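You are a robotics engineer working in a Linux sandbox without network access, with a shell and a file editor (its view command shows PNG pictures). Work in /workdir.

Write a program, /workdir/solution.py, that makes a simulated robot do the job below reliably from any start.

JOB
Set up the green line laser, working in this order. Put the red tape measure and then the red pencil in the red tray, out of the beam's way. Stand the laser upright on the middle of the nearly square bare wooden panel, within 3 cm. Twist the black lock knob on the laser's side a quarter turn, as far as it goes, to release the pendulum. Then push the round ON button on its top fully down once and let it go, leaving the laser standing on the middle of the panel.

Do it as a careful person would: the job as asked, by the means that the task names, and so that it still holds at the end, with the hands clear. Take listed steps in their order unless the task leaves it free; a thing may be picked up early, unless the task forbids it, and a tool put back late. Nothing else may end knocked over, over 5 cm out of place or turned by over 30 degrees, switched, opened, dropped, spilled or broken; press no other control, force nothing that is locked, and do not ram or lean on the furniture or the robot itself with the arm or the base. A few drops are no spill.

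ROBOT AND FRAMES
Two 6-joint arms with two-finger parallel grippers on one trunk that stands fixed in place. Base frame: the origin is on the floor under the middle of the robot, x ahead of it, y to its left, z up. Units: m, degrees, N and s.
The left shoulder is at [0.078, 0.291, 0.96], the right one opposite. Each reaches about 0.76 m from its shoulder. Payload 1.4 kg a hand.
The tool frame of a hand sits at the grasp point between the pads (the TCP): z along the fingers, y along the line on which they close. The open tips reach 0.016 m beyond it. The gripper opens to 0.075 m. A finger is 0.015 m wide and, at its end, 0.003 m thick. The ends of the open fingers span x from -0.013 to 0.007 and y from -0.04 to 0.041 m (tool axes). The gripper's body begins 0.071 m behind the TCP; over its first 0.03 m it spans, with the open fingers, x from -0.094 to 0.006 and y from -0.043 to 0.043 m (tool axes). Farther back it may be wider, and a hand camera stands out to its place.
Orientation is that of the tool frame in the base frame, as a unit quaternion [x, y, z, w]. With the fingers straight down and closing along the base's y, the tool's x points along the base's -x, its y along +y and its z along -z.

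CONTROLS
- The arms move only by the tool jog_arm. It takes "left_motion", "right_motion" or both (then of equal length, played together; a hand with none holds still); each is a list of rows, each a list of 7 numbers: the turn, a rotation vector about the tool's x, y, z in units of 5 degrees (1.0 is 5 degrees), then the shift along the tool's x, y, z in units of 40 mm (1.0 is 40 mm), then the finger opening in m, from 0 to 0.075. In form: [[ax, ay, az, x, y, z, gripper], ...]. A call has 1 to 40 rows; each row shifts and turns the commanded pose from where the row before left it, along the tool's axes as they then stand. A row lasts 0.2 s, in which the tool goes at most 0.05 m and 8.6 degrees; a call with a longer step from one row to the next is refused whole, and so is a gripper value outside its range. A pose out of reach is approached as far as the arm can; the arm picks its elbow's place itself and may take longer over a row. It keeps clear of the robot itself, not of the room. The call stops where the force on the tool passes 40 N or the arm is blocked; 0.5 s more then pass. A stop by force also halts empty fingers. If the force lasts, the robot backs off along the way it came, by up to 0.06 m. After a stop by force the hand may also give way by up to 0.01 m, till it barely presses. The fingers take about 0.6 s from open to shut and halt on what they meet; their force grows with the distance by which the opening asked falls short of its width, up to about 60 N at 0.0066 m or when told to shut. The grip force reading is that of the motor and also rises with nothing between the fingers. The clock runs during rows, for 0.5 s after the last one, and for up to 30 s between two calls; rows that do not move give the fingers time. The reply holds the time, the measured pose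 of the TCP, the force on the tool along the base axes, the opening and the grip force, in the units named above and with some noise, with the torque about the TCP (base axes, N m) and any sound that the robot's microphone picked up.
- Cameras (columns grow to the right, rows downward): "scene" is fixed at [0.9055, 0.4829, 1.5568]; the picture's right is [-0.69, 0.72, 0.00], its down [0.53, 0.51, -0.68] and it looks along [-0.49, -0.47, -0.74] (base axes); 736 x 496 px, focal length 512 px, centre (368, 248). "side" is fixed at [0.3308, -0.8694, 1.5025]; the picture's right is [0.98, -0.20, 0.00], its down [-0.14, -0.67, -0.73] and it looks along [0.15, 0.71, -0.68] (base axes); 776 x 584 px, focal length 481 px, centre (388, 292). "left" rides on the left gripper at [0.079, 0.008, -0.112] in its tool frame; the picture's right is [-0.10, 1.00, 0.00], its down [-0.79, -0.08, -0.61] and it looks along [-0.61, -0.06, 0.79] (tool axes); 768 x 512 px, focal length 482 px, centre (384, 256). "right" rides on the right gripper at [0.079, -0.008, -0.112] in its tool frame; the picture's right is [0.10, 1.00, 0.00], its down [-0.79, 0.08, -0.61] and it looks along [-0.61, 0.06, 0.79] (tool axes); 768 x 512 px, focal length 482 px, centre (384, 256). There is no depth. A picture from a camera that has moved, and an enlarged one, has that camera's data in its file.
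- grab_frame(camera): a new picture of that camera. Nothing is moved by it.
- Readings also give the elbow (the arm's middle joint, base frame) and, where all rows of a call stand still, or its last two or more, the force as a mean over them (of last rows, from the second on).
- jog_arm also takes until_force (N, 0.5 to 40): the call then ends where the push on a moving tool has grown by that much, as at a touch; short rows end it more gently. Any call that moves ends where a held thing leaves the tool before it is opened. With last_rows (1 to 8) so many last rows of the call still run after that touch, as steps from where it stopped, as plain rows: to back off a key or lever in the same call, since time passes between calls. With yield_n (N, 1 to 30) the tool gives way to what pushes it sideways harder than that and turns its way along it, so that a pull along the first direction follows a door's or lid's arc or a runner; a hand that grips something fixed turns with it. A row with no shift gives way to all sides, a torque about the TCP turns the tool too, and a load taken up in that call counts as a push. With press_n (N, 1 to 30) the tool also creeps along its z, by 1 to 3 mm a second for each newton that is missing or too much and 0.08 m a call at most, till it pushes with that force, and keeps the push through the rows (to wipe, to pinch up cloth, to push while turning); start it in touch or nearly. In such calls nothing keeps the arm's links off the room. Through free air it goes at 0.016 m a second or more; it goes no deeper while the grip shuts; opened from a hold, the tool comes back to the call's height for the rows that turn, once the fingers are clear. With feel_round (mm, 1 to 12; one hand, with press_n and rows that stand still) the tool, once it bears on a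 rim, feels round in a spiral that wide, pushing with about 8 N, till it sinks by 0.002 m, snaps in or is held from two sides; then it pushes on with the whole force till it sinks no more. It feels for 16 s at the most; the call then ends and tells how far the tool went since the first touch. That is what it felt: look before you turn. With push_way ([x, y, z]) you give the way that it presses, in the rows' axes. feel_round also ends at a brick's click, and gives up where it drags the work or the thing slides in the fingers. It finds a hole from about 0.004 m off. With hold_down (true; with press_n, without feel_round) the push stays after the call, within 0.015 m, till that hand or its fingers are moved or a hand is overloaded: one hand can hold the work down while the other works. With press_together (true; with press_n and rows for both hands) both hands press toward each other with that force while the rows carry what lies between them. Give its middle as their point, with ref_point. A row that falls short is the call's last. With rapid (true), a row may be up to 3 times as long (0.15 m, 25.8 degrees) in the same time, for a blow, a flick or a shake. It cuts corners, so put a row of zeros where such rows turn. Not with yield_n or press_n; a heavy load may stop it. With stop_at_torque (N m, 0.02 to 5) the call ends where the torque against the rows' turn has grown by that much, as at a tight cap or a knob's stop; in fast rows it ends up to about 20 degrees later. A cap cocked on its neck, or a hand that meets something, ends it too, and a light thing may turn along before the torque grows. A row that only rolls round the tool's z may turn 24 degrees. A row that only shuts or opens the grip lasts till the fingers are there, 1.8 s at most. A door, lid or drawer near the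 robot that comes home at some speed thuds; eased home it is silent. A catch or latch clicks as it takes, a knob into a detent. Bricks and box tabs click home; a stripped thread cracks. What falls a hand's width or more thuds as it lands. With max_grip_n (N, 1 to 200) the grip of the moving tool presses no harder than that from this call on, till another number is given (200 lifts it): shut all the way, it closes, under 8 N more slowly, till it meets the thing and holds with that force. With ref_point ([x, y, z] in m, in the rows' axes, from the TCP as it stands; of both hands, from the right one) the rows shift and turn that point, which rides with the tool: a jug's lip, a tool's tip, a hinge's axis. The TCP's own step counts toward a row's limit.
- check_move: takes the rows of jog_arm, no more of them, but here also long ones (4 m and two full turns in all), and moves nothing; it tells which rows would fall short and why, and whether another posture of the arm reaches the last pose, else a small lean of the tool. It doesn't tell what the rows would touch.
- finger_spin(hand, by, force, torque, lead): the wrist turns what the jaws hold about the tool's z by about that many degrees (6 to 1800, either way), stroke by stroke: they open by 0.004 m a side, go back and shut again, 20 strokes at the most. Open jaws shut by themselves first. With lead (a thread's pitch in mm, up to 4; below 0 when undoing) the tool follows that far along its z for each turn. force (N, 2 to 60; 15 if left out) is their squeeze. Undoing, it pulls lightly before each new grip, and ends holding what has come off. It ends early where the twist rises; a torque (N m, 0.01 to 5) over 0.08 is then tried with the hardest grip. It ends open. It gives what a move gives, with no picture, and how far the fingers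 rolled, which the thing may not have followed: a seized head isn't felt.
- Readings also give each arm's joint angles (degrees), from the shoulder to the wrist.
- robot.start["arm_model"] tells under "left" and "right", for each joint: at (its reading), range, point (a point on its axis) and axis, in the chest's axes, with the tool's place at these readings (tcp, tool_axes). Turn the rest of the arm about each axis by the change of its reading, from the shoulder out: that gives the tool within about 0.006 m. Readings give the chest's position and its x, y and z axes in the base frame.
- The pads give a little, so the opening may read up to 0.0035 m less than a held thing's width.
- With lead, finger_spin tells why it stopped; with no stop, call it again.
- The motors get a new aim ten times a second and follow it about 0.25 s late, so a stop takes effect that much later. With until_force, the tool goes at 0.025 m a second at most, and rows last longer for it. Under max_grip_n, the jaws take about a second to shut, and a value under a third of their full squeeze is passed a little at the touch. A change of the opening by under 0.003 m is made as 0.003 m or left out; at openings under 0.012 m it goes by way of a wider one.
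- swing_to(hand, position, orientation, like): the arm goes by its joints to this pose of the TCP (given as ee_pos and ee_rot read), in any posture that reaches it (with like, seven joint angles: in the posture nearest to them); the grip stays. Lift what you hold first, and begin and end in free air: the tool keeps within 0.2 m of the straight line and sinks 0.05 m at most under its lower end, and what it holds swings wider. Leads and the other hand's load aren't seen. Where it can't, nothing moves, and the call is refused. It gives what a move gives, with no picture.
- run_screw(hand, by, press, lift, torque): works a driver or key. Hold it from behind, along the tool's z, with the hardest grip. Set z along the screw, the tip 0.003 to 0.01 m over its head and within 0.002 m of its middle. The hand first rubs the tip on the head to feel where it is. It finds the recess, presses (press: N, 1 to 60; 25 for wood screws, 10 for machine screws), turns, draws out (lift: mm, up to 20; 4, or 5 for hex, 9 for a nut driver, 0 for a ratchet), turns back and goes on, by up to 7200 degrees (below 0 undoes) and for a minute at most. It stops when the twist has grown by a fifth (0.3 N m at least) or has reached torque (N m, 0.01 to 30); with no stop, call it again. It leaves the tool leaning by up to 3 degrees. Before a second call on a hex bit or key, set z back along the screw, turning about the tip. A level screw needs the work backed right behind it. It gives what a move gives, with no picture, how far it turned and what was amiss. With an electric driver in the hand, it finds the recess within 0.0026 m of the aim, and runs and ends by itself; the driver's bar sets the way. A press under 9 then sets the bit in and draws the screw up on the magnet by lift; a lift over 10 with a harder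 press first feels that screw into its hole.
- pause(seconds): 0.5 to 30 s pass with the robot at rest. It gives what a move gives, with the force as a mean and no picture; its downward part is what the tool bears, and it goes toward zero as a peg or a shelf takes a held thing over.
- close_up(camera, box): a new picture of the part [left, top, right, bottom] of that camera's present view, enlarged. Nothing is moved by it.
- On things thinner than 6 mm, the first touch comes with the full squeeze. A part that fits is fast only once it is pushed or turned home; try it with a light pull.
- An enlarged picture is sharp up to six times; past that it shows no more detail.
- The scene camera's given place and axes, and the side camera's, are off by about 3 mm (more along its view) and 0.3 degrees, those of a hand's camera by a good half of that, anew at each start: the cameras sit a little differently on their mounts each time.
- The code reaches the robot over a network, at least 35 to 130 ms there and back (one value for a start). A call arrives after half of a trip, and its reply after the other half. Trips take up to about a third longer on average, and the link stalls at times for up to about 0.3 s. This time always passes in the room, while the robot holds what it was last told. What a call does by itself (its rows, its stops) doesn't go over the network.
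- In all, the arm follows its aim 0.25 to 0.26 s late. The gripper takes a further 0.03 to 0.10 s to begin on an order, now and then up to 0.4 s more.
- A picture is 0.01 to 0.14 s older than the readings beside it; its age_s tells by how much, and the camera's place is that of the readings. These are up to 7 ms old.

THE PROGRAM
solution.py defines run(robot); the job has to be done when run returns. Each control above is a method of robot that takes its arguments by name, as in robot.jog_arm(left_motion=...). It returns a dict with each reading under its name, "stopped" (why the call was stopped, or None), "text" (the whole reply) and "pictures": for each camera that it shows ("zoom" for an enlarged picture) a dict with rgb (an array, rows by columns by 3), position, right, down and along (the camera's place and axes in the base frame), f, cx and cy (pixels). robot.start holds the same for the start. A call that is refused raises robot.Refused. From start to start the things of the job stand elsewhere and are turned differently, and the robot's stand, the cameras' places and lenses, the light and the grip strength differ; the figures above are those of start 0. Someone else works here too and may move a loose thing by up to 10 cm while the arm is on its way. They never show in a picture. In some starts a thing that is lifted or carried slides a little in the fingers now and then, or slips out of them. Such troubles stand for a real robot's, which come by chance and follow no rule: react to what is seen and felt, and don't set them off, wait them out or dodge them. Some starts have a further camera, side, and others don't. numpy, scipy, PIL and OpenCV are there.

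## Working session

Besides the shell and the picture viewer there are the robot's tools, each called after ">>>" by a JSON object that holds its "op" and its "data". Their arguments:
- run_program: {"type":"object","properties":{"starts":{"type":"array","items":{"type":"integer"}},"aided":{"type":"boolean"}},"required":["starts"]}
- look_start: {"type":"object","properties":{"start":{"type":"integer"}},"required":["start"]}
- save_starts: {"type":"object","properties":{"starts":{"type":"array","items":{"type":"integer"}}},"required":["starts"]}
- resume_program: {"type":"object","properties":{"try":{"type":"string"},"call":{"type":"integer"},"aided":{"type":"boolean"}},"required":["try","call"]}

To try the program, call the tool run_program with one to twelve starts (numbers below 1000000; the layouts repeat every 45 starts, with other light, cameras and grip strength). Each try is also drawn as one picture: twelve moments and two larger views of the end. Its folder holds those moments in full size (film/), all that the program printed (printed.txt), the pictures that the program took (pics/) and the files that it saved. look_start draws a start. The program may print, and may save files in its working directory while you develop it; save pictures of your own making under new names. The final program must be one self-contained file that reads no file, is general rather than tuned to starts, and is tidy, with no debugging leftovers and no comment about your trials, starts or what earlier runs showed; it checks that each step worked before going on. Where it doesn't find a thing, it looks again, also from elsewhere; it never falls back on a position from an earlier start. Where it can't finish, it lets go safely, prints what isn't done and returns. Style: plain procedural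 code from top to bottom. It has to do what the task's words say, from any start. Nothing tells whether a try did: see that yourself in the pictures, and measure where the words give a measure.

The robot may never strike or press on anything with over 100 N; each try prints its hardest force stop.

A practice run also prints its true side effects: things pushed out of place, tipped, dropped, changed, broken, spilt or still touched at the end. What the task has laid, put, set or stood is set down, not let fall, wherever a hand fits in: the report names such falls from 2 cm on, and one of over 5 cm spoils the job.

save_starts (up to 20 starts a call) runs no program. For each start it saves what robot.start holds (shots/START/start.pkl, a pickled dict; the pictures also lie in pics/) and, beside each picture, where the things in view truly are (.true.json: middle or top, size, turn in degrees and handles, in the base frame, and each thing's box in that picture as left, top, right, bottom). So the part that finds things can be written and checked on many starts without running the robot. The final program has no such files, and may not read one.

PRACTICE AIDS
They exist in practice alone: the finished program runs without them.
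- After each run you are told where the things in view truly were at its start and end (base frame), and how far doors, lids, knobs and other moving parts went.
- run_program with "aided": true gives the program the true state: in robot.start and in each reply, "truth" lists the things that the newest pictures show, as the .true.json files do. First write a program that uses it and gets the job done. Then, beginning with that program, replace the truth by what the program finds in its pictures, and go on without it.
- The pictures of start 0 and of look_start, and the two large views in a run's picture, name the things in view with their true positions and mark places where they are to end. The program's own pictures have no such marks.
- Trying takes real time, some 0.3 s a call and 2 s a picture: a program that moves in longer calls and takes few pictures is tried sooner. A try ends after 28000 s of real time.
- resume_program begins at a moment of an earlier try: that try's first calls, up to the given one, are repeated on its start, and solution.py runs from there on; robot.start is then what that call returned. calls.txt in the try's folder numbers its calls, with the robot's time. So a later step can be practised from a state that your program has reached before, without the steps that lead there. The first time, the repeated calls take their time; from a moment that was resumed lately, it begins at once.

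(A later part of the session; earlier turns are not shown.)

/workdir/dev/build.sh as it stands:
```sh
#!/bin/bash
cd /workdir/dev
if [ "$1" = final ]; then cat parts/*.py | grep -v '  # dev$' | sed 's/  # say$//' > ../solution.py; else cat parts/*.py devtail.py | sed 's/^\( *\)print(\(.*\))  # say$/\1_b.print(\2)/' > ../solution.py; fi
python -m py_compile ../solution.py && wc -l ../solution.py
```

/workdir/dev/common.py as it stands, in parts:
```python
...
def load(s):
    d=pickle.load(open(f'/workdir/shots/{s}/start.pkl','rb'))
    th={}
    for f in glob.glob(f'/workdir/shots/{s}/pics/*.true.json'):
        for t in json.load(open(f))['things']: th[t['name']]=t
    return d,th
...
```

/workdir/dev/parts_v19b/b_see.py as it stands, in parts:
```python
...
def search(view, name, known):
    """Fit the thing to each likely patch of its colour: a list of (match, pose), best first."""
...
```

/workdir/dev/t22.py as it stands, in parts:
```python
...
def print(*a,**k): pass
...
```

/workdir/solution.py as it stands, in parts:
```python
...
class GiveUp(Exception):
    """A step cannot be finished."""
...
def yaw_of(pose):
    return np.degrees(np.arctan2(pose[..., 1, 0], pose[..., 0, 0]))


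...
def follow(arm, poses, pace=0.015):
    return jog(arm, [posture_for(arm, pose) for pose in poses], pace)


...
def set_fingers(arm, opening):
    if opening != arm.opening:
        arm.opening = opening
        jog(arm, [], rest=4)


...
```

>>> {"op": "run_program", "data": {"starts": [369,382,361,387]}}

```text
start 369: the program ran to its end; ended at 142 s after 96 calls; force stops 0; side effects: none; picture: runs/038_start369/film.png
truly, at the start (base frame, m): tape measure middle [0.414, -0.284, 0.737], turned 72.0 degrees; coffee pod tray middle [0.468, -0.53, 0.745], turned -82.0 degrees; carpenter's pencil middle [0.535, -0.265, 0.724], turned 54.0 degrees; line laser middle [0.53, 0.275, 0.77], turned 132.0 degrees; bare wood panel middle [0.538, -0.054, 0.729], turned -6.0 degrees; laser pendulum lock middle [0.57, 0.311, 0.778], turned to 0.0 degrees (shut 0.0, open 90.0); line laser power button middle [0.519, 0.265, 0.822], slid to -0.0 (shut 0.0, open 0.004)
truly, at the end (base frame, m): tape measure middle [0.513, -0.562, 0.741], turned 83.0 degrees; coffee pod tray middle [0.469, -0.531, 0.745], turned -83.0 degrees; carpenter's pencil middle [0.473, -0.504, 0.728], turned 53.0 degrees; line laser middle [0.53, 0.275, 0.77], turned 132.0 degrees; bare wood panel middle [0.538, -0.054, 0.729], turned -6.0 degrees; laser pendulum lock middle [0.57, 0.311, 0.778], turned to 0.0 degrees (shut 0.0, open 90.0); line laser power button middle [0.519, 0.265, 0.822], slid to -0.0 (shut 0.0, open 0.004)
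truly, parts that move: laser pendulum lock turns from 0 (shut) to 90 (open) degrees: 0 at the start, 0 to 0 on the way, 0 at the end; line laser power button slides from 0 (shut) to 4 (open) mm: -0 at the start, -0 to -0 on the way, -0 at the end; cordless orbital sander switch turns from 0 (shut) to 50 (open) degrees: -0 at the start, -0 to -0 on the way, -0 at the end; cordless orbital sander dust fan turns from 0 (shut) to 360 (open) degrees: 0 at the start, 0 to 0 on the way, 0 at the end; battery pack test button slides from 0 (shut) to 4 (open) mm: -0 at the start, -0 to -0 on the way, -0 at the end; battery pack release latch turns from 0 (shut) to 14 (open) degrees: -0 at the start, -0 to -0 on the way, -0 at the end; drywall screw slides from 0 (shut) to 21 (open) mm: 0 at the start, 0 to 21 on the way, 0 at the end; cordless drill driver trigger slides from 0 (shut) to 8 (open) mm: -0 at the start, -0 to -0 on the way, -0 at the end
Stopped, as test ends. Not done: laser on the panel, knob twisted, button pushed, laser left on the middle of the panel.

start 382: the program ran to its end; ended at 143 s after 99 calls; force stops 0; side effects: none; picture: runs/038_start382/film.png
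truly, at the start (base frame, m): tape measure middle [0.566, -0.176, 0.737], turned 52.0 degrees; coffee pod tray middle [0.56, -0.437, 0.745], turned -98.0 degrees; carpenter's pencil middle [0.568, -0.09, 0.724], turned 180.0 degrees; line laser middle [0.483, 0.24, 0.77], turned -70.0 degrees; bare wood panel middle [0.54, 0.04, 0.729], turned 78.0 degrees; laser pendulum lock middle [0.432, 0.221, 0.778], turned to 0.0 degrees (shut 0.0, open 90.0); line laser power button middle [0.497, 0.245, 0.822], slid to -0.0 (shut 0.0, open 0.004)
truly, at the end (base frame, m): tape measure middle [0.535, -0.383, 0.741], turned 97.0 degrees; coffee pod tray middle [0.559, -0.436, 0.745], turned -99.0 degrees; carpenter's pencil middle [0.547, -0.463, 0.728], turned -144.0 degrees; line laser middle [0.483, 0.24, 0.77], turned -70.0 degrees; bare wood panel middle [0.54, 0.04, 0.729], turned 78.0 degrees; laser pendulum lock middle [0.432, 0.221, 0.778], turned to 0.0 degrees (shut 0.0, open 90.0); line laser power button middle [0.497, 0.245, 0.822], slid to -0.0 (shut 0.0, open 0.004)
truly, parts that move: laser pendulum lock turns from 0 (shut) to 90 (open) degrees: 0 at the start, 0 to 0 on the way, 0 at the end; line laser power button slides from 0 (shut) to 4 (open) mm: -0 at the start, -0 to -0 on the way, -0 at the end; cordless orbital sander switch turns from 0 (shut) to 50 (open) degrees: -0 at the start, -0 to -0 on the way, -0 at the end; drywall screw slides from 0 (shut) to 21 (open) mm: 0 at the start, 0 to 21 on the way, 0 at the end; cordless orbital sander dust fan turns from 0 (shut) to 360 (open) degrees: 0 at the start, 0 to 0 on the way, 0 at the end; battery pack release latch turns from 0 (shut) to 14 (open) degrees: -0 at the start, -0 to -0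 on the way, -0 at the end; battery pack test button slides from 0 (shut) to 4 (open) mm: -0 at the start, -0 to -0 on the way, -0 at the end; cordless drill driver trigger slides from 0 (shut) to 8 (open) mm: -0 at the start, -0 to -0 on the way, -0 at the end
Stopped, as test ends. Not done: laser on the panel, knob twisted, button pushed, laser left on the middle of the panel.

start 361: the program ran to its end; ended at 149 s after 113 calls; force stops 0; side effects: none; picture: runs/038_start361/film.png
truly, at the start (base frame, m): tape measure middle [0.543, -0.268, 0.737], turned 102.0 degrees; coffee pod tray middle [0.459, -0.46, 0.745], turned -88.0 degrees; carpenter's pencil middle [0.435, -0.076, 0.724], turned -169.0 degrees; line laser middle [0.527, 0.297, 0.77], turned 104.0 degrees; bare wood panel middle [0.49, 0.06, 0.729], turned 180.0 degrees; laser pendulum lock middle [0.58, 0.31, 0.778], turned to 0.0 degrees (shut 0.0, open 90.0); line laser power button middle [0.513, 0.293, 0.822], slid to -0.0 (shut 0.0, open 0.004); cordless orbital sander switch middle [0.64, 0.21, 0.786], turned to -0.0 degrees (shut 0.0, open 50.0); battery pack test button middle [0.634, -0.36, 0.738], slid to -0.0 (shut 0.0, open 0.004)
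truly, at the end (base frame, m): tape measure middle [0.488, -0.499, 0.741], turned 156.0 degrees; coffee pod tray middle [0.458, -0.461, 0.745], turned -88.0 degrees; carpenter's pencil middle [0.425, -0.449, 0.728], turned 93.0 degrees; line laser middle [0.527, 0.297, 0.77], turned 104.0 degrees; bare wood panel middle [0.49, 0.06, 0.729], turned 180.0 degrees; laser pendulum lock middle [0.58, 0.31, 0.778], turned to 0.0 degrees (shut 0.0, open 90.0); line laser power button middle [0.513, 0.293, 0.822], slid to -0.0 (shut 0.0, open 0.004)
truly, parts that move: laser pendulum lock turns from 0 (shut) to 90 (open) degrees: 0 at the start, 0 to 0 on the way, 0 at the end; line laser power button slides from 0 (shut) to 4 (open) mm: -0 at the start, -0 to -0 on the way, -0 at the end; cordless orbital sander switch turns from 0 (shut) to 50 (open) degrees: -0 at the start, -0 to -0 on the way, -0 at the end; battery pack test button slides from 0 (shut) to 4 (open) mm: -0 at the start, -0 to -0 on the way, -0 at the end; cordless orbital sander dust fan turns from 0 (shut) to 360 (open) degrees: 0 at the start, 0 to 0 on the way, 0 at the end; drywall screw slides from 0 (shut) to 21 (open) mm: 0 at the start, 0 to 21 on the way, 0 at the end; battery pack release latch turns from 0 (shut) to 14 (open) degrees: -0 at the start, -0 to -0 on the way, -0 at the end; cordless drill driver trigger slides from 0 (shut) to 8 (open) mm: -0 at the start, -0 to -0 on the way, -0 at the end
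Stopped, as test ends. Not done: laser on the panel, knob twisted, button pushed, laser left on the middle of the panel.

start 387: the program ran to its end; ended at 159 s after 110 calls; force stops 0; side effects: none; picture: runs/038_start387/film.png
truly, at the start (base frame, m): tape measure middle [0.184, -0.464, 0.737], turned 78.0 degrees; coffee pod tray middle [0.03, -0.629, 0.745], turned 146.0 degrees; carpenter's pencil middle [0.245, -0.422, 0.724], turned 131.0 degrees; line laser middle [0.427, -0.12, 0.77], turned -22.0 degrees; bare wood panel middle [0.292, -0.303, 0.729], turned 45.0 degrees; laser pendulum lock middle [0.407, -0.171, 0.778], turned to 0.0 degrees (shut 0.0, open 90.0); line laser power button middle [0.433, -0.106, 0.822], slid to -0.0 (shut 0.0, open 0.004); drywall screw middle [0.435, -0.52, 0.78], slid to 0.0 (shut 0.0, open 0.021); drywall screw middle [0.378, -0.576, 0.78], slid to 0.0 (shut 0.0, open 0.021); cordless orbital sander switch middle [0.566, -0.34, 0.786], turned to -0.0 degrees (shut 0.0, open 50.0); drywall screw middle [0.322, -0.633, 0.78], slid to 0.0 (shut 0.0, open 0.021); plasterboard screw sample middle [0.41, -0.608, 0.748], turned -135.0 degrees; drywall screw middle [0.499, -0.583, 0.759], slid to 0.021 (shut 0.0, open 0.021); battery pack test button middle [0.632, -0.448, 0.816], slid to -0.0 (shut 0.0, open 0.004); cordless orbital sander middle [0.623, -0.397, 0.779], turned -135.0 degrees; cordless orbital sander dust fan middle [0.601, -0.375, 0.742], turned to 0.0 degrees (shut 0.0, open 360.0)
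truly, at the end (base frame, m): tape measure middle [0.084, -0.619, 0.741], turned 43.0 degrees; coffee pod tray middle [0.03, -0.629, 0.745], turned 146.0 degrees; carpenter's pencil middle [0.034, -0.652, 0.728], turned 116.0 degrees; line laser middle [0.427, -0.12, 0.77], turned -22.0 degrees; bare wood panel middle [0.292, -0.303, 0.729], turned 45.0 degrees; laser pendulum lock middle [0.407, -0.171, 0.778], turned to 0.0 degrees (shut 0.0, open 90.0); line laser power button middle [0.433, -0.106, 0.822], slid to -0.0 (shut 0.0, open 0.004); drywall screw middle [0.435, -0.52, 0.78], slid to 0.0 (shut 0.0, open 0.021); drywall screw middle [0.378, -0.576, 0.78], slid to 0.0 (shut 0.0, open 0.021); drywall screw middle [0.322, -0.633, 0.78], slid to 0.0 (shut 0.0, open 0.021); plasterboard screw sample middle [0.41, -0.608, 0.748], turned -135.0 degrees; cordless orbital sander switch middle [0.566, -0.34, 0.786], turned to -0.0 degrees (shut 0.0, open 50.0); battery pack release latch middle [0.229, -0.693, 0.75], turned to -0.0 degrees (shut 0.0, open 14.0); drywall screw middle [0.385, -0.697, 0.759], slid to 0.021 (shut 0.0, open 0.021); battery pack test button middle [0.632, -0.448, 0.816], slid to -0.0 (shut 0.0, open 0.004); cordless orbital sander middle [0.623, -0.397, 0.779], turned -135.0 degrees
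truly, parts that move: laser pendulum lock turns from 0 (shut) to 90 (open) degrees: 0 at the start, 0 to 0 on the way, 0 at the end; line laser power button slides from 0 (shut) to 4 (open) mm: -0 at the start, -0 to -0 on the way, -0 at the end; drywall screw slides from 0 (shut) to 21 (open) mm: 0 at the start, 0 to 21 on the way, 21 at the end; cordless orbital sander switch turns from 0 (shut) to 50 (open) degrees: -0 at the start, -0 to -0 on the way, -0 at the end; battery pack test button slides from 0 (shut) to 4 (open) mm: -0 at the start, -0 to -0 on the way, -0 at the end; cordless orbital sander dust fan turns from 0 (shut) to 360 (open) degrees: 0 at the start, 0 to 0 on the way, 0 at the end; battery pack release latch turns from 0 (shut) to 14 (open) degrees: -0 at the start, -0 to -0 on the way, -0 at the end; cordless drill driver trigger slides from 0 (shut) to 8 (open) mm: -0 at the start, -0 to -0 on the way, -0 at the end
Stopped, as test ends. Not done: laser on the panel, knob twisted, button pushed, laser left on the middle of the panel.
```

```bash
cd /workdir/dev; export OMP_NUM_THREADS=1; for s in 369 382 361 387; do echo == $s; grep -E "plan pen|width pen|DROOP|carried|down|relaxed|HEARD|STOP|shove" ../runs/038_start$s/dev.txt | cut -c1-150 | tail -7; done; python - <<'E'
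import glob,json,cv2,numpy as np
rows=[]
for s in (369,382,361,387):
    d='../runs/038_start%d/'%s
    fs=sorted(glob.glob(d+'pics/*_scene.png'))
    # last three plain scene pictures before the final search
    import re
    ims=[]
    for f in fs[-4:]:
        im=cv2.imread(f); ims.append(cv2.resize(im,(480,324)))
        cv2.putText(ims[-1],'%d %s'%(s,f[-13:-10]),(5,20),0,0.7,(0,255,255),2)
    rows.append(np.hstack(ims))
cv2.imwrite('z.png',np.vstack(rows))
E
```

```text
== 369
[58] relaxed [ 1.5 -1.7  3.6 -0.4 -0.7  0.1] [4.7, -3.1, 2.9]
[64] plan pencil right 1.2 1.0 [-1.22  0.    0.16] [ 0.467 -0.512  0.724]
[76] width pencil 0.0105 [-2.   1.6 -0.7]
[79] DROOPED True 1 0.0109
[83] carried 0.0109 [-0.8 -0.4 -0.5]
[86] down [ 0.4 -0.6  1.4 -0.1 -0.4  0.3] [-2.6, 1.8, 5.3] 0.0109
[87] relaxed [ 0.6 -0.8  2.2 -0.2 -0.4  0.5] [4.4, -3.1, 1.2]
== 382
[61] relaxed [ 1.1 -0.2 -1.8  0.1 -0.2 -0.4] [-4.6, 0.7, 3.8]
[67] plan pencil right 1.3 0.9 [36.48  0.    0.16] [ 0.562 -0.461  0.724]
[79] width pencil 0.0108 [-1.6  1.1 -0.9]
[82] DROOPED True -1 0.0108
[86] carried 0.0108 [ 0.2  0.8 -1.5]
[89] down [ 4.7 -1.5 -1.6 -0.3 -1.3 -0.1] [-1.0, -1.2, 4.2] 0.0108
[90] relaxed [ 4.7 -2.  -0.6 -0.2 -1.5 -0.1] [3.9, -1.5, 0.7]
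== 361
[72] relaxed [ 0.2 -1.3 -1.7 -0.4 -0.  -0.4] [-0.2, 0.5, 2.5]
[78] plan pencil right 1.0 0.4 [-98.85   0.     0.16] [ 0.432 -0.465  0.724]
[92] width pencil 0.0108 [-1.   0.1  0.1]
[95] DROOPED True 1 0.0108
[99] carried 0.0108 [0.1 1.8 0.1]
[102] down [ 0.8 -1.5 -1.1 -0.3 -0.1  0.4] [-4.8, 3.2, 6.8] 0.0108
[103] relaxed [ 1.  -1.6 -0.7 -0.3 -0.   0.7] [-1.5, 1.2, 2.9]
== 387
[77] plan pencil right 5.8 1.9 [-15.21   0.08   0.16] [ 0.027 -0.65   0.724]
[77] shove pencil 61.8 -20 10
[89] width pencil 0.011 [-0.7 -0.5 -1.4]
[92] DROOPED True 1 0.011
[96] carried 0.011 [ 1.5 -0.3  1.1]
[99] down [-0.  -3.2  8.4 -0.2  0.1 -0.5] [-1.1, 7.5, 9.6] 0.011
[100] relaxed [ 1.5 -4.6  9.8 -0.5  0.1 -0.3] [-0.5, 5.3, 0.4]
```

View /workdir/dev/z.png

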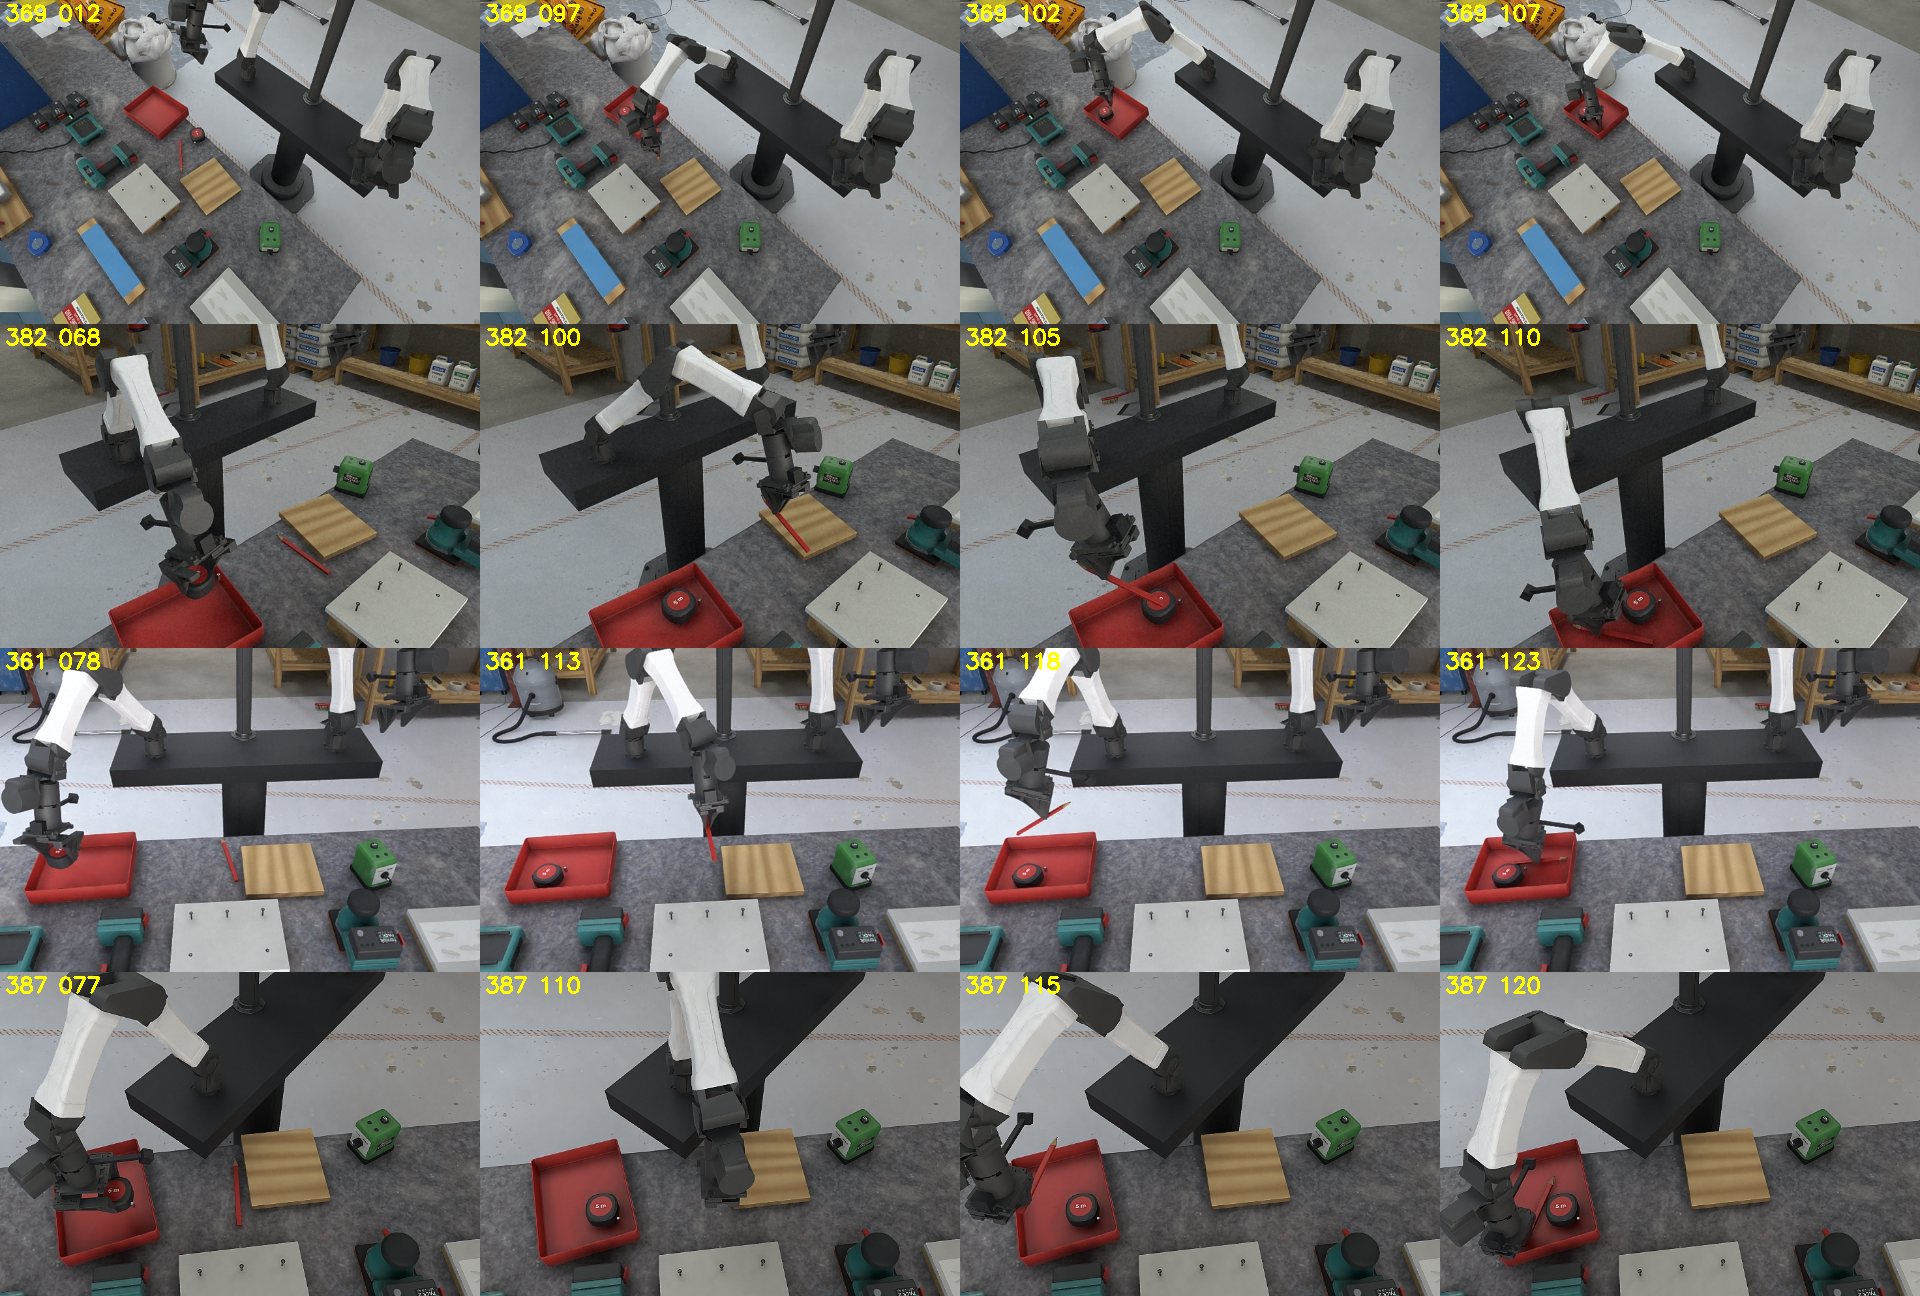

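```bash
cd /workdir/dev; export OMP_NUM_THREADS=1; cat > t42.py <<'E'
import glob,pickle,re,numpy as np
n={'tape':0,'pencil':0,'laser':0}
for d in sorted(glob.glob('../runs/0[1-3]*_start*')):
    try: log=pickle.load(open(d+'/log.pkl','rb')); txt=open(d+'/dev.txt').read()
    except Exception: continue
    for m in re.finditer(r'\[(\d+)\] width (tape|pencil|laser) ([\d.]+)',txt):
        k,name,w=int(m[1]),m[2],float(m[3])
        lo={'tape':.061,'pencil':.004,'laser':.063}[name]
        if w<lo: continue
        hand=[h for h in('left','right') if h+'_motion' in log[k][1]]
        if not hand: continue
        h=hand[0]; n[name]+=1; p0=np.array(log[k][2][h+'_ee_pos'])
        for j in range(k+1,len(log)):
            nm,kw,r=log[j]
            if nm!='jog_arm' or h+'_motion' not in kw or 'refused' in r: continue
            if kw[h+'_motion'][-1][6]>0: break
            if r[h+'_grip_width']<lo or (r['stopped'] and 'left' in str(r['stopped'])):
                print(d[8:],name,'call +%d'%(j-k),((np.array(r[h+'_ee_pos'])-p0)*1000).round(),r[h+'_grip_width'],str(r['stopped'])[:50],r.get('heard')); break
print(n)
E
python t42.py
```

```text
015_start99 laser call +5 [ 18. -52.  68.] 0.0 stopped in row 6 (left hand): the held thing left  None
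015_start99 laser call +5 [ 17. -56.  70.] 0.0 stopped in row 7 (left hand): the held thing left  None
024_start157 tape call +1 [ 0. -0. 49.] 0.0 stopped in row 8 (right hand): the held thing left None
024_start99 tape call +1 [-0.  1. 38.] 0.0 stopped in row 6 (right hand): the held thing left None
027_start141 laser call +5 [ 15. -94.  72.] 0.0 stopped in row 8 (left hand): the held thing left  None
027_start153 tape call +1 [ 1.  0. 47.] 0.0 stopped in row 8 (right hand): the held thing left None
028_start321 laser call +11 [  19. -109.   46.] 0.0449 stopped in row 5 (left hand): the held thing left  None
033_start162 pencil call +3 [ -7. -91.  77.] 0.0 stopped in row 6 (right hand): the held thing left None
034_start353 tape call +1 [ 1. -2. 55.] 0.0 stopped in row 9 (right hand): the held thing left None
{'tape': 141, 'pencil': 135, 'laser': 172}
```

```bash
cd /workdir/dev; export OMP_NUM_THREADS=1; cat > hook_drop.py <<'E'

_convey = convey
def convey(job, name, plan, path):
    if name == "pencil" and not getattr(job, "dropped", 0):
        job.dropped = 1
        arm = plan.arm
        k = {0: 3, 1: 8, 2: 12, 3: 15, 4: 19}[int(abs(job.known["tray"][0, 3]) * 1000 + 0.5) % 5]
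        follow(arm, (path @ plan.hold)[1:k], 0.02)
        print('DROP', k, path[k - 1][:3, 3].round(3), yaw_of(path[k - 1]).round())
        set_fingers(arm, 0.02); set_fingers(arm, 0)
        job.robot.grab_frame(camera="scene")
        return False
    return _convey(job, name, plan, path)
def stand_laser(*a, **k):
    raise GiveUp("test ends")
E
./build.sh; cat hook_drop.py >> ../solution.py
```

```text
1607 ../solution.py
```

>>> {"op": "run_program", "data": {"starts": [365,366,367,368,370,371]}}

```text
start 365: the program ran to its end; ended at 164 s after 122 calls; force stops 0; side effects: none; picture: runs/039_start365/film.png
truly, at the start (base frame, m): tape measure middle [0.546, -0.31, 0.737], turned -3.0 degrees; coffee pod tray middle [0.48, -0.59, 0.745], turned 1.0 degrees; carpenter's pencil middle [0.49, -0.186, 0.724], turned 174.0 degrees; line laser middle [0.425, 0.22, 0.77], turned 110.0 degrees; bare wood panel middle [0.485, -0.05, 0.729], turned 81.0 degrees; laser pendulum lock middle [0.476, 0.239, 0.778], turned to 0.0 degrees (shut 0.0, open 90.0); line laser power button middle [0.411, 0.215, 0.822], slid to -0.0 (shut 0.0, open 0.004); cordless orbital sander switch middle [0.64, 0.11, 0.786], turned to -0.0 degrees (shut 0.0, open 50.0)
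truly, at the end (base frame, m): tape measure middle [0.521, -0.612, 0.741], turned -15.0 degrees; coffee pod tray middle [0.48, -0.59, 0.745], turned 1.0 degrees; carpenter's pencil middle [0.455, -0.579, 0.728], turned -150.0 degrees; line laser middle [0.425, 0.22, 0.77], turned 110.0 degrees; bare wood panel middle [0.485, -0.05, 0.729], turned 81.0 degrees; laser pendulum lock middle [0.476, 0.239, 0.778], turned to 0.0 degrees (shut 0.0, open 90.0); line laser power button middle [0.411, 0.215, 0.822], slid to -0.0 (shut 0.0, open 0.004)
truly, parts that move: laser pendulum lock turns from 0 (shut) to 90 (open) degrees: 0 at the start, 0 to 0 on the way, 0 at the end; line laser power button slides from 0 (shut) to 4 (open) mm: -0 at the start, -0 to -0 on the way, -0 at the end; cordless orbital sander switch turns from 0 (shut) to 50 (open) degrees: -0 at the start, -0 to -0 on the way, -0 at the end; cordless orbital sander dust fan turns from 0 (shut) to 360 (open) degrees: 0 at the start, 0 to 0 on the way, 0 at the end; drywall screw slides from 0 (shut) to 21 (open) mm: 0 at the start, 0 to 21 on the way, 0 at the end; battery pack test button slides from 0 (shut) to 4 (open) mm: -0 at the start, -0 to -0 on the way, -0 at the end; battery pack release latch turns from 0 (shut) to 14 (open) degrees: -0 at the start, -0 to -0 on the way, -0 at the end; cordless drill driver trigger slides from 0 (shut) to 8 (open) mm: -0 at the start, -0 to -0 on the way, -0 at the end
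Stopped, as test ends. Not done: laser on the panel, knob twisted, button pushed, laser left on the middle of the panel.

start 366: the program ran to its end; ended at 143 s after 111 calls; force stops 0; side effects: pencil on the floor; picture: runs/039_start366/film.png
truly, at the start (base frame, m): tape measure middle [0.658, -0.255, 0.737], turned 8.0 degrees; coffee pod tray middle [0.535, -0.474, 0.745], turned -85.0 degrees; carpenter's pencil middle [0.45, -0.133, 0.724], turned 100.0 degrees; line laser middle [0.549, 0.278, 0.77], turned -176.0 degrees; bare wood panel middle [0.578, -0.01, 0.729], turned -1.0 degrees; laser pendulum lock middle [0.545, 0.332, 0.778], turned to 0.0 degrees (shut 0.0, open 90.0); line laser power button middle [0.55, 0.263, 0.822], slid to -0.0 (shut 0.0, open 0.004)
truly, at the end (base frame, m): tape measure middle [0.565, -0.538, 0.741], turned -54.0 degrees; coffee pod tray middle [0.535, -0.474, 0.745], turned -85.0 degrees; line laser middle [0.549, 0.278, 0.77], turned -176.0 degrees; bare wood panel middle [0.578, -0.01, 0.729], turned -1.0 degrees; laser pendulum lock middle [0.545, 0.332, 0.778], turned to 0.0 degrees (shut 0.0, open 90.0); line laser power button middle [0.55, 0.263, 0.822], slid to -0.0 (shut 0.0, open 0.004)
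truly, parts that move: laser pendulum lock turns from 0 (shut) to 90 (open) degrees: 0 at the start, 0 to 0 on the way, 0 at the end; line laser power button slides from 0 (shut) to 4 (open) mm: -0 at the start, -0 to -0 on the way, -0 at the end; cordless orbital sander switch turns from 0 (shut) to 50 (open) degrees: -0 at the start, -0 to -0 on the way, -0 at the end; cordless orbital sander dust fan turns from 0 (shut) to 360 (open) degrees: 0 at the start, 0 to 0 on the way, 0 at the end; battery pack test button slides from 0 (shut) to 4 (open) mm: -0 at the start, -0 to -0 on the way, -0 at the end; battery pack release latch turns from 0 (shut) to 14 (open) degrees: -0 at the start, -0 to -0 on the way, -0 at the end; drywall screw slides from 0 (shut) to 21 (open) mm: 0 at the start, 0 to 21 on the way, 0 at the end; cordless drill driver trigger slides from 0 (shut) to 8 (open) mm: -0 at the start, -0 to -0 on the way, -0 at the end
Stopped, as the pencil is out of reach. Not done: pencil in the tray, laser on the panel, knob twisted, button pushed, laser left on the middle of the panel.

start 367: the program ran to its end; ended at 159 s after 117 calls; force stops 0; side effects: none; picture: runs/039_start367/film.png
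truly, at the start (base frame, m): tape measure middle [0.518, -0.212, 0.737], turned -96.0 degrees; coffee pod tray middle [0.483, -0.445, 0.745], turned 100.0 degrees; carpenter's pencil middle [0.468, -0.14, 0.724], turned 180.0 degrees; line laser middle [0.519, 0.253, 0.77], turned 156.0 degrees; bare wood panel middle [0.478, 0.005, 0.729], turned -117.0 degrees; laser pendulum lock middle [0.541, 0.302, 0.778], turned to 0.0 degrees (shut 0.0, open 90.0); line laser power button middle [0.513, 0.239, 0.822], slid to -0.0 (shut 0.0, open 0.004); cordless orbital sander switch middle [0.64, 0.16, 0.786], turned to -0.0 degrees (shut 0.0, open 50.0); battery pack test button middle [0.634, -0.41, 0.738], slid to -0.0 (shut 0.0, open 0.004)
truly, at the end (base frame, m): tape measure middle [0.454, -0.492, 0.741], turned -94.0 degrees; coffee pod tray middle [0.482, -0.445, 0.745], turned 100.0 degrees; carpenter's pencil middle [0.51, -0.431, 0.728], turned 115.0 degrees; line laser middle [0.519, 0.253, 0.77], turned 156.0 degrees; bare wood panel middle [0.478, 0.005, 0.729], turned -117.0 degrees; laser pendulum lock middle [0.541, 0.302, 0.778], turned to 0.0 degrees (shut 0.0, open 90.0); line laser power button middle [0.513, 0.239, 0.822], slid to -0.0 (shut 0.0, open 0.004)
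truly, parts that move: laser pendulum lock turns from 0 (shut) to 90 (open) degrees: 0 at the start, 0 to 0 on the way, 0 at the end; line laser power button slides from 0 (shut) to 4 (open) mm: -0 at the start, -0 to -0 on the way, -0 at the end; cordless orbital sander switch turns from 0 (shut) to 50 (open) degrees: -0 at the start, -0 to -0 on the way, -0 at the end; battery pack test button slides from 0 (shut) to 4 (open) mm: -0 at the start, -0 to -0 on the way, -0 at the end; cordless orbital sander dust fan turns from 0 (shut) to 360 (open) degrees: 0 at the start, 0 to 0 on the way, 0 at the end; drywall screw slides from 0 (shut) to 21 (open) mm: 0 at the start, 0 to 21 on the way, 0 at the end; battery pack release latch turns from 0 (shut) to 14 (open) degrees: -0 at the start, -0 to -0 on the way, -0 at the end; cordless drill driver trigger slides from 0 (shut) to 8 (open) mm: -0 at the start, -0 to -0 on the way, -0 at the end
Stopped, as test ends. Not done: laser on the panel, knob twisted, button pushed, laser left on the middle of the panel.

start 368: the program ran to its end; ended at 115 s after 97 calls; force stops 0; side effects: pencil was dropped, not set down; carpenter's pencil was let fall 15 cm into its place; picture: runs/039_start368/film.png
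truly, at the start (base frame, m): tape measure middle [0.593, -0.262, 0.737], turned -44.0 degrees; coffee pod tray middle [0.542, -0.496, 0.745], turned -92.0 degrees; carpenter's pencil middle [0.441, -0.306, 0.724], turned 20.0 degrees; line laser middle [0.536, 0.216, 0.77], turned 12.0 degrees; bare wood panel middle [0.477, -0.049, 0.729], turned -78.0 degrees; laser pendulum lock middle [0.547, 0.163, 0.778], turned to 0.0 degrees (shut 0.0, open 90.0); line laser power button middle [0.533, 0.23, 0.822], slid to -0.0 (shut 0.0, open 0.004)
truly, at the end (base frame, m): tape measure middle [0.512, -0.459, 0.741], turned -76.0 degrees; coffee pod tray middle [0.542, -0.496, 0.745], turned -92.0 degrees; carpenter's pencil middle [0.457, -0.294, 0.726], turned 11.0 degrees; line laser middle [0.536, 0.216, 0.77], turned 12.0 degrees; bare wood panel middle [0.477, -0.049, 0.729], turned -78.0 degrees; laser pendulum lock middle [0.547, 0.163, 0.778], turned to 0.0 degrees (shut 0.0, open 90.0); line laser power button middle [0.533, 0.23, 0.822], slid to -0.0 (shut 0.0, open 0.004)
truly, parts that move: laser pendulum lock turns from 0 (shut) to 90 (open) degrees: 0 at the start, 0 to 0 on the way, 0 at the end; line laser power button slides from 0 (shut) to 4 (open) mm: -0 at the start, -0 to -0 on the way, -0 at the end; cordless orbital sander switch turns from 0 (shut) to 50 (open) degrees: -0 at the start, -0 to -0 on the way, -0 at the end; cordless orbital sander dust fan turns from 0 (shut) to 360 (open) degrees: 0 at the start, 0 to 0 on the way, 0 at the end; drywall screw slides from 0 (shut) to 21 (open) mm: 0 at the start, 0 to 21 on the way, 0 at the end; battery pack test button slides from 0 (shut) to 4 (open) mm: -0 at the start, -0 to -0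 on the way, -0 at the end; battery pack release latch turns from 0 (shut) to 14 (open) degrees: -0 at the start, -0 to -0 on the way, -0 at the end; cordless drill driver trigger slides from 0 (shut) to 8 (open) mm: -0 at the start, -0 to -0 on the way, -0 at the end
Stopped, as test ends. Not done: laser on the panel, knob twisted, button pushed, laser left on the middle of the panel.

start 370: the program ran to its end; ended at 228 s after 166 calls; force stops 0; side effects: none; picture: runs/039_start370/film.png
truly, at the start (base frame, m): tape measure middle [0.474, -0.269, 0.737], turned 41.0 degrees; coffee pod tray middle [0.555, -0.568, 0.745], turned -33.0 degrees; carpenter's pencil middle [0.529, -0.196, 0.724], turned 3.0 degrees; line laser middle [0.614, 0.215, 0.77], turned -99.0 degrees; bare wood panel middle [0.537, 0.012, 0.729], turned 5.0 degrees; laser pendulum lock middle [0.561, 0.224, 0.778], turned to 0.0 degrees (shut 0.0, open 90.0); line laser power button middle [0.629, 0.212, 0.822], slid to -0.0 (shut 0.0, open 0.004)
truly, at the end (base frame, m): tape measure middle [0.541, -0.523, 0.741], turned 12.0 degrees; coffee pod tray middle [0.555, -0.568, 0.745], turned -33.0 degrees; carpenter's pencil middle [0.549, -0.597, 0.728], turned -18.0 degrees; line laser middle [0.614, 0.215, 0.77], turned -99.0 degrees; bare wood panel middle [0.537, 0.012, 0.729], turned 5.0 degrees; laser pendulum lock middle [0.561, 0.224, 0.778], turned to 0.0 degrees (shut 0.0, open 90.0); line laser power button middle [0.629, 0.212, 0.822], slid to -0.0 (shut 0.0, open 0.004)
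truly, parts that move: laser pendulum lock turns from 0 (shut) to 90 (open) degrees: 0 at the start, 0 to 0 on the way, 0 at the end; line laser power button slides from 0 (shut) to 4 (open) mm: -0 at the start, -0 to -0 on the way, -0 at the end; cordless orbital sander switch turns from 0 (shut) to 50 (open) degrees: -0 at the start, -0 to -0 on the way, -0 at the end; cordless orbital sander dust fan turns from 0 (shut) to 360 (open) degrees: 0 at the start, 0 to 0 on the way, 0 at the end; battery pack test button slides from 0 (shut) to 4 (open) mm: -0 at the start, -0 to -0 on the way, -0 at the end; battery pack release latch turns from 0 (shut) to 14 (open) degrees: -0 at the start, -0 to -0 on the way, -0 at the end; drywall screw slides from 0 (shut) to 21 (open) mm: 0 at the start, 0 to 21 on the way, 0 at the end; cordless drill driver trigger slides from 0 (shut) to 8 (open) mm: -0 at the start, -0 to -0 on the way, -0 at the end
Stopped, as test ends. Not done: laser on the panel, knob twisted, button pushed, laser left on the middle of the panel.

start 371: the program ran to its end; ended at 168 s after 123 calls; force stops 0; side effects: none; picture: runs/039_start371/film.png
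truly, at the start (base frame, m): tape measure middle [0.412, -0.172, 0.737], turned 80.0 degrees; coffee pod tray middle [0.498, -0.41, 0.745], turned -27.0 degrees; carpenter's pencil middle [0.507, -0.085, 0.724], turned 175.0 degrees; line laser middle [0.466, 0.388, 0.77], turned 176.0 degrees; bare wood panel middle [0.499, 0.078, 0.729], turned 81.0 degrees; laser pendulum lock middle [0.47, 0.442, 0.778], turned to 0.0 degrees (shut 0.0, open 90.0); line laser power button middle [0.465, 0.373, 0.822], slid to -0.0 (shut 0.0, open 0.004); cordless orbital sander switch middle [0.69, 0.21, 0.786], turned to -0.0 degrees (shut 0.0, open 50.0)
truly, at the end (base frame, m): tape measure middle [0.546, -0.412, 0.741], turned 93.0 degrees; coffee pod tray middle [0.498, -0.41, 0.745], turned -27.0 degrees; carpenter's pencil middle [0.472, -0.447, 0.728], turned 138.0 degrees; line laser middle [0.466, 0.388, 0.77], turned 176.0 degrees; bare wood panel middle [0.499, 0.078, 0.729], turned 81.0 degrees; laser pendulum lock middle [0.47, 0.442, 0.778], turned to 0.0 degrees (shut 0.0, open 90.0); line laser power button middle [0.465, 0.373, 0.822], slid to -0.0 (shut 0.0, open 0.004)
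truly, parts that move: laser pendulum lock turns from 0 (shut) to 90 (open) degrees: 0 at the start, 0 to 0 on the way, 0 at the end; line laser power button slides from 0 (shut) to 4 (open) mm: -0 at the start, -0 to -0 on the way, -0 at the end; cordless orbital sander switch turns from 0 (shut) to 50 (open) degrees: -0 at the start, -0 to -0 on the way, -0 at the end; cordless orbital sander dust fan turns from 0 (shut) to 360 (open) degrees: 0 at the start, 0 to 0 on the way, 0 at the end; drywall screw slides from 0 (shut) to 21 (open) mm: 0 at the start, 0 to 21 on the way, 0 at the end; battery pack test button slides from 0 (shut) to 4 (open) mm: -0 at the start, -0 to -0 on the way, -0 at the end; battery pack release latch turns from 0 (shut) to 14 (open) degrees: -0 at the start, -0 to -0 on the way, -0 at the end; cordless drill driver trigger slides from 0 (shut) to 8 (open) mm: -0 at the start, -0 to -0 on the way, -0 at the end
Stopped, as test ends. Not done: laser on the panel, knob twisted, button pushed, laser left on the middle of the panel.
```

```bash
cd /workdir/dev; export OMP_NUM_THREADS=1; for s in 365 366 367 368 370 371; do echo == $s; grep -A14 -E "DROP" ../runs/039_start$s/dev.txt | grep -E "DROP|confirm pencil|ridge|plan" | cut -c1-150 | head -5; done; python - <<'E'
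import glob,json,cv2,numpy as np,re,pickle
ims=[]
for s in (365,366,367,368,370,371):
    d='../runs/039_start%d/'%s
    k=int(re.search(r'\[(\d+)\] DROP',open(d+'dev.txt').read())[1])
    log=pickle.load(open(d+'log.pkl','rb'))
    n=sum(1 for e in log[:k+4] if e[0]=='grab_frame' and e[1]['camera']=='scene')
    f=sorted(glob.glob(d+'pics/*_scene.png'))[n]
    im=cv2.resize(cv2.imread(f),(640,432)); cv2.putText(im,'%d'%s,(5,20),0,0.7,(0,255,255),2); ims.append(im)
cv2.imwrite('z.png',np.vstack([np.hstack(ims[:3]),np.hstack(ims[3:])]))
E
sed -n 295,330p parts/b_see.py
```

```text
== 365
[87] DROP 15 [ 0.477 -0.405  0.88 ] 12.0
[94] confirm pencil f3036 0.69 [  -3.9    0.  -158.6   -0. ] [ 0.4735 -0.4062] 0.72 12.1
[94] plan pencil right 1.0 0.4 [18.65  0.    0.16] [ 0.458 -0.565  0.724]
[97] confirm pencil f482 1.0 [0.1 0.6 0.  0.9] [ 0.4737 -0.4057] 0.72 13.0
[100] confirm pencil f482 0.99 [3.  1.6 0.  0.1] [ 0.4767 -0.4041] 0.72 13.1
== 366
[89] DROP 12 [ 0.465 -0.303  0.88 ] 93.0
[96] confirm pencil f2142 0.0 [   0.     0.  -160.8   -0. ] [ 0.4647 -0.3036] 0.72 92.5
[99] confirm pencil f2142 0.03 [-2.5  3.8 -0.   2.7] [ 0.7458 -0.4029] 0.72 120.1
[101] confirm pencil f4039 0.06 [  1.3 -12.4  -0.1 -11.1] [ 0.7975 -0.3922] 0.72 7.8
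== 367
[81] DROP 3 [ 0.487 -0.167  0.88 ] -3.0
[88] confirm pencil f2077 0.98 [  -4.7    1.1 -159.1   -0.6] [ 0.4815 -0.1639] 0.72 -3.1
[88] plan pencil right 1.2 0.9 [-61.71   0.     0.16] [ 0.517 -0.444  0.724]
[91] confirm pencil f482 0.94 [3.  0.2 0.  0.2] [ 0.4845 -0.1638] 0.72 -2.9
[94] confirm pencil f482 0.94 [ 1.8 -0.5  0.  -0.2] [ 0.4863 -0.1643] 0.72 -3.1
== 368
[83] DROP 8 [ 0.465 -0.368  0.88 ] 25.0
[94] ridge 0.07829173
[94] ridge 0.3474565
[96] confirm pencil f2876 0.49 [-2.   4.6  0.2 -0.2] [ 0.4455 -0.2943] 0.72 11.3
[97] confirm pencil f2456 0.06 [-0.2  4.1 -0.2  3.1] [ 0.7569 -0.3869] 0.72 5.3
== 370
[97] DROP 8 [ 0.536 -0.384  0.88 ] -2.0
[104] confirm pencil f2076 0.94 [  -0.7    1.1 -160.1    0.4] [ 0.5352 -0.3818] 0.72 -2.3
[104] plan pencil right 2.9 2.0 [-1.07  0.    0.16] [ 0.537 -0.594  0.724]
[107] confirm pencil f482 1.0 [ 1.5 -1.   0.  -0.4] [ 0.5367 -0.3828] 0.72 -2.7
[110] confirm pencil f482 1.0 [-0.9  0.5  0.   0. ] [ 0.5359 -0.3823] 0.72 -2.7
== 371
[86] DROP 3 [ 0.523 -0.121  0.88 ] -7.0
[93] confirm pencil f2233 0.76 [  -4.4    3.  -160.3   -1.5] [ 0.5185 -0.1184] 0.72 -7.7
[93] plan pencil right 0.9 0.4 [-34.87   0.     0.16] [ 0.484 -0.462  0.724]
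[96] confirm pencil f482 1.0 [ 2.1 -0.5  0.   0.3] [ 0.5206 -0.1189] 0.72 -7.4
[99] confirm pencil f482 1.0 [ 1.5 -0.8  0.  -0.2] [ 0.5221 -0.1197] 0.72 -7.6
        points = outline_points(view, blob if thing.marks else ndimage.binary_fill_holes(blob), guesses[0])
        if len(points) < 20:
            continue
        rough = [fit_outline(view, name, guess, points[::len(points) // 120 + 1], (0.05, 0.05, 0, 0, 0, 30),
                             (0.015, 0.004)) for guess in guesses]
        rough.sort(key=lambda pose: -match_of(view, name, pose, blob, points))
        fine = [fit_outline(view, name, pose, points, (0.02, 0.02, 0.002, 0, 0, 10)) for pose in rough[:3]]
        found.append(max(((match_of(view, name, pose, blob, points), pose) for pose in fine), key=first_of))
    return sorted(found, key=first_of, reverse=True)


def ridge_in_tray(view, tray):
    """How clearly a ridge like the pencil shows on the tray's floor, where its colour doesn't set it off."""
    floor, rim = (filled(view, tray, rounded_box(0.116, 0.091, [(z, 0)], 0.01)) for z in (TRAY_FLOOR, 0.05))
    usable = ndimage.binary_erosion(floor & rim & view.clear & (view.hsv[..., 1] > 0.3), iterations=2)
    steps = np.arange(-0.13, 0.13, 0.001)
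    points = placed(tray, combinations(steps, steps, (TRAY_FLOOR + 0.007,)))
    patch = np.log(brightness_at(view, points) + 0.03).reshape(len(steps), -1)
    usable = ndimage.map_coordinates(usable, project(view, points).T[::-1], order=0).reshape(patch.shape)
    scores = []
    for angle in np.arange(0, 180, 1.5):
        warp = cv2.getRotationMatrix2D((len(steps) / 2,) * 2, angle, 1)
        turned, valid = (cv2.warpAffine(np.float32(layer), warp, patch.shape) for layer in (patch, usable))
        slopes = cv2.blur(np.clip(np.gradient(turned, axis=1), -0.04, 0.04) * (valid > 0.99), (1, 80)) / 0.04
        rise, fall = (ndimage.maximum_filter1d(sign * slopes, 5) for sign in (1, -1))
        scores.append(np.minimum(rise[:, :-11], fall[:, 11:]).max())
    print('ridge', max(scores))  # dev
    return max(scores)


def fin_angle(view, laser):
    """The turn of the knob's fin from upright, by the way that most edges on it run."""
    steps = np.linspace(-0.01, 0.01, 81)
    points = combinations(steps, (-0.007,), steps)
    along_x, along_z = np.gradient(brightness_at(view, placed(laser @ KNOB, points)).reshape(81, 81))
    strength = np.hypot(along_x, along_z) * (np.hypot(steps[:, None], steps) < 0.008)
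```

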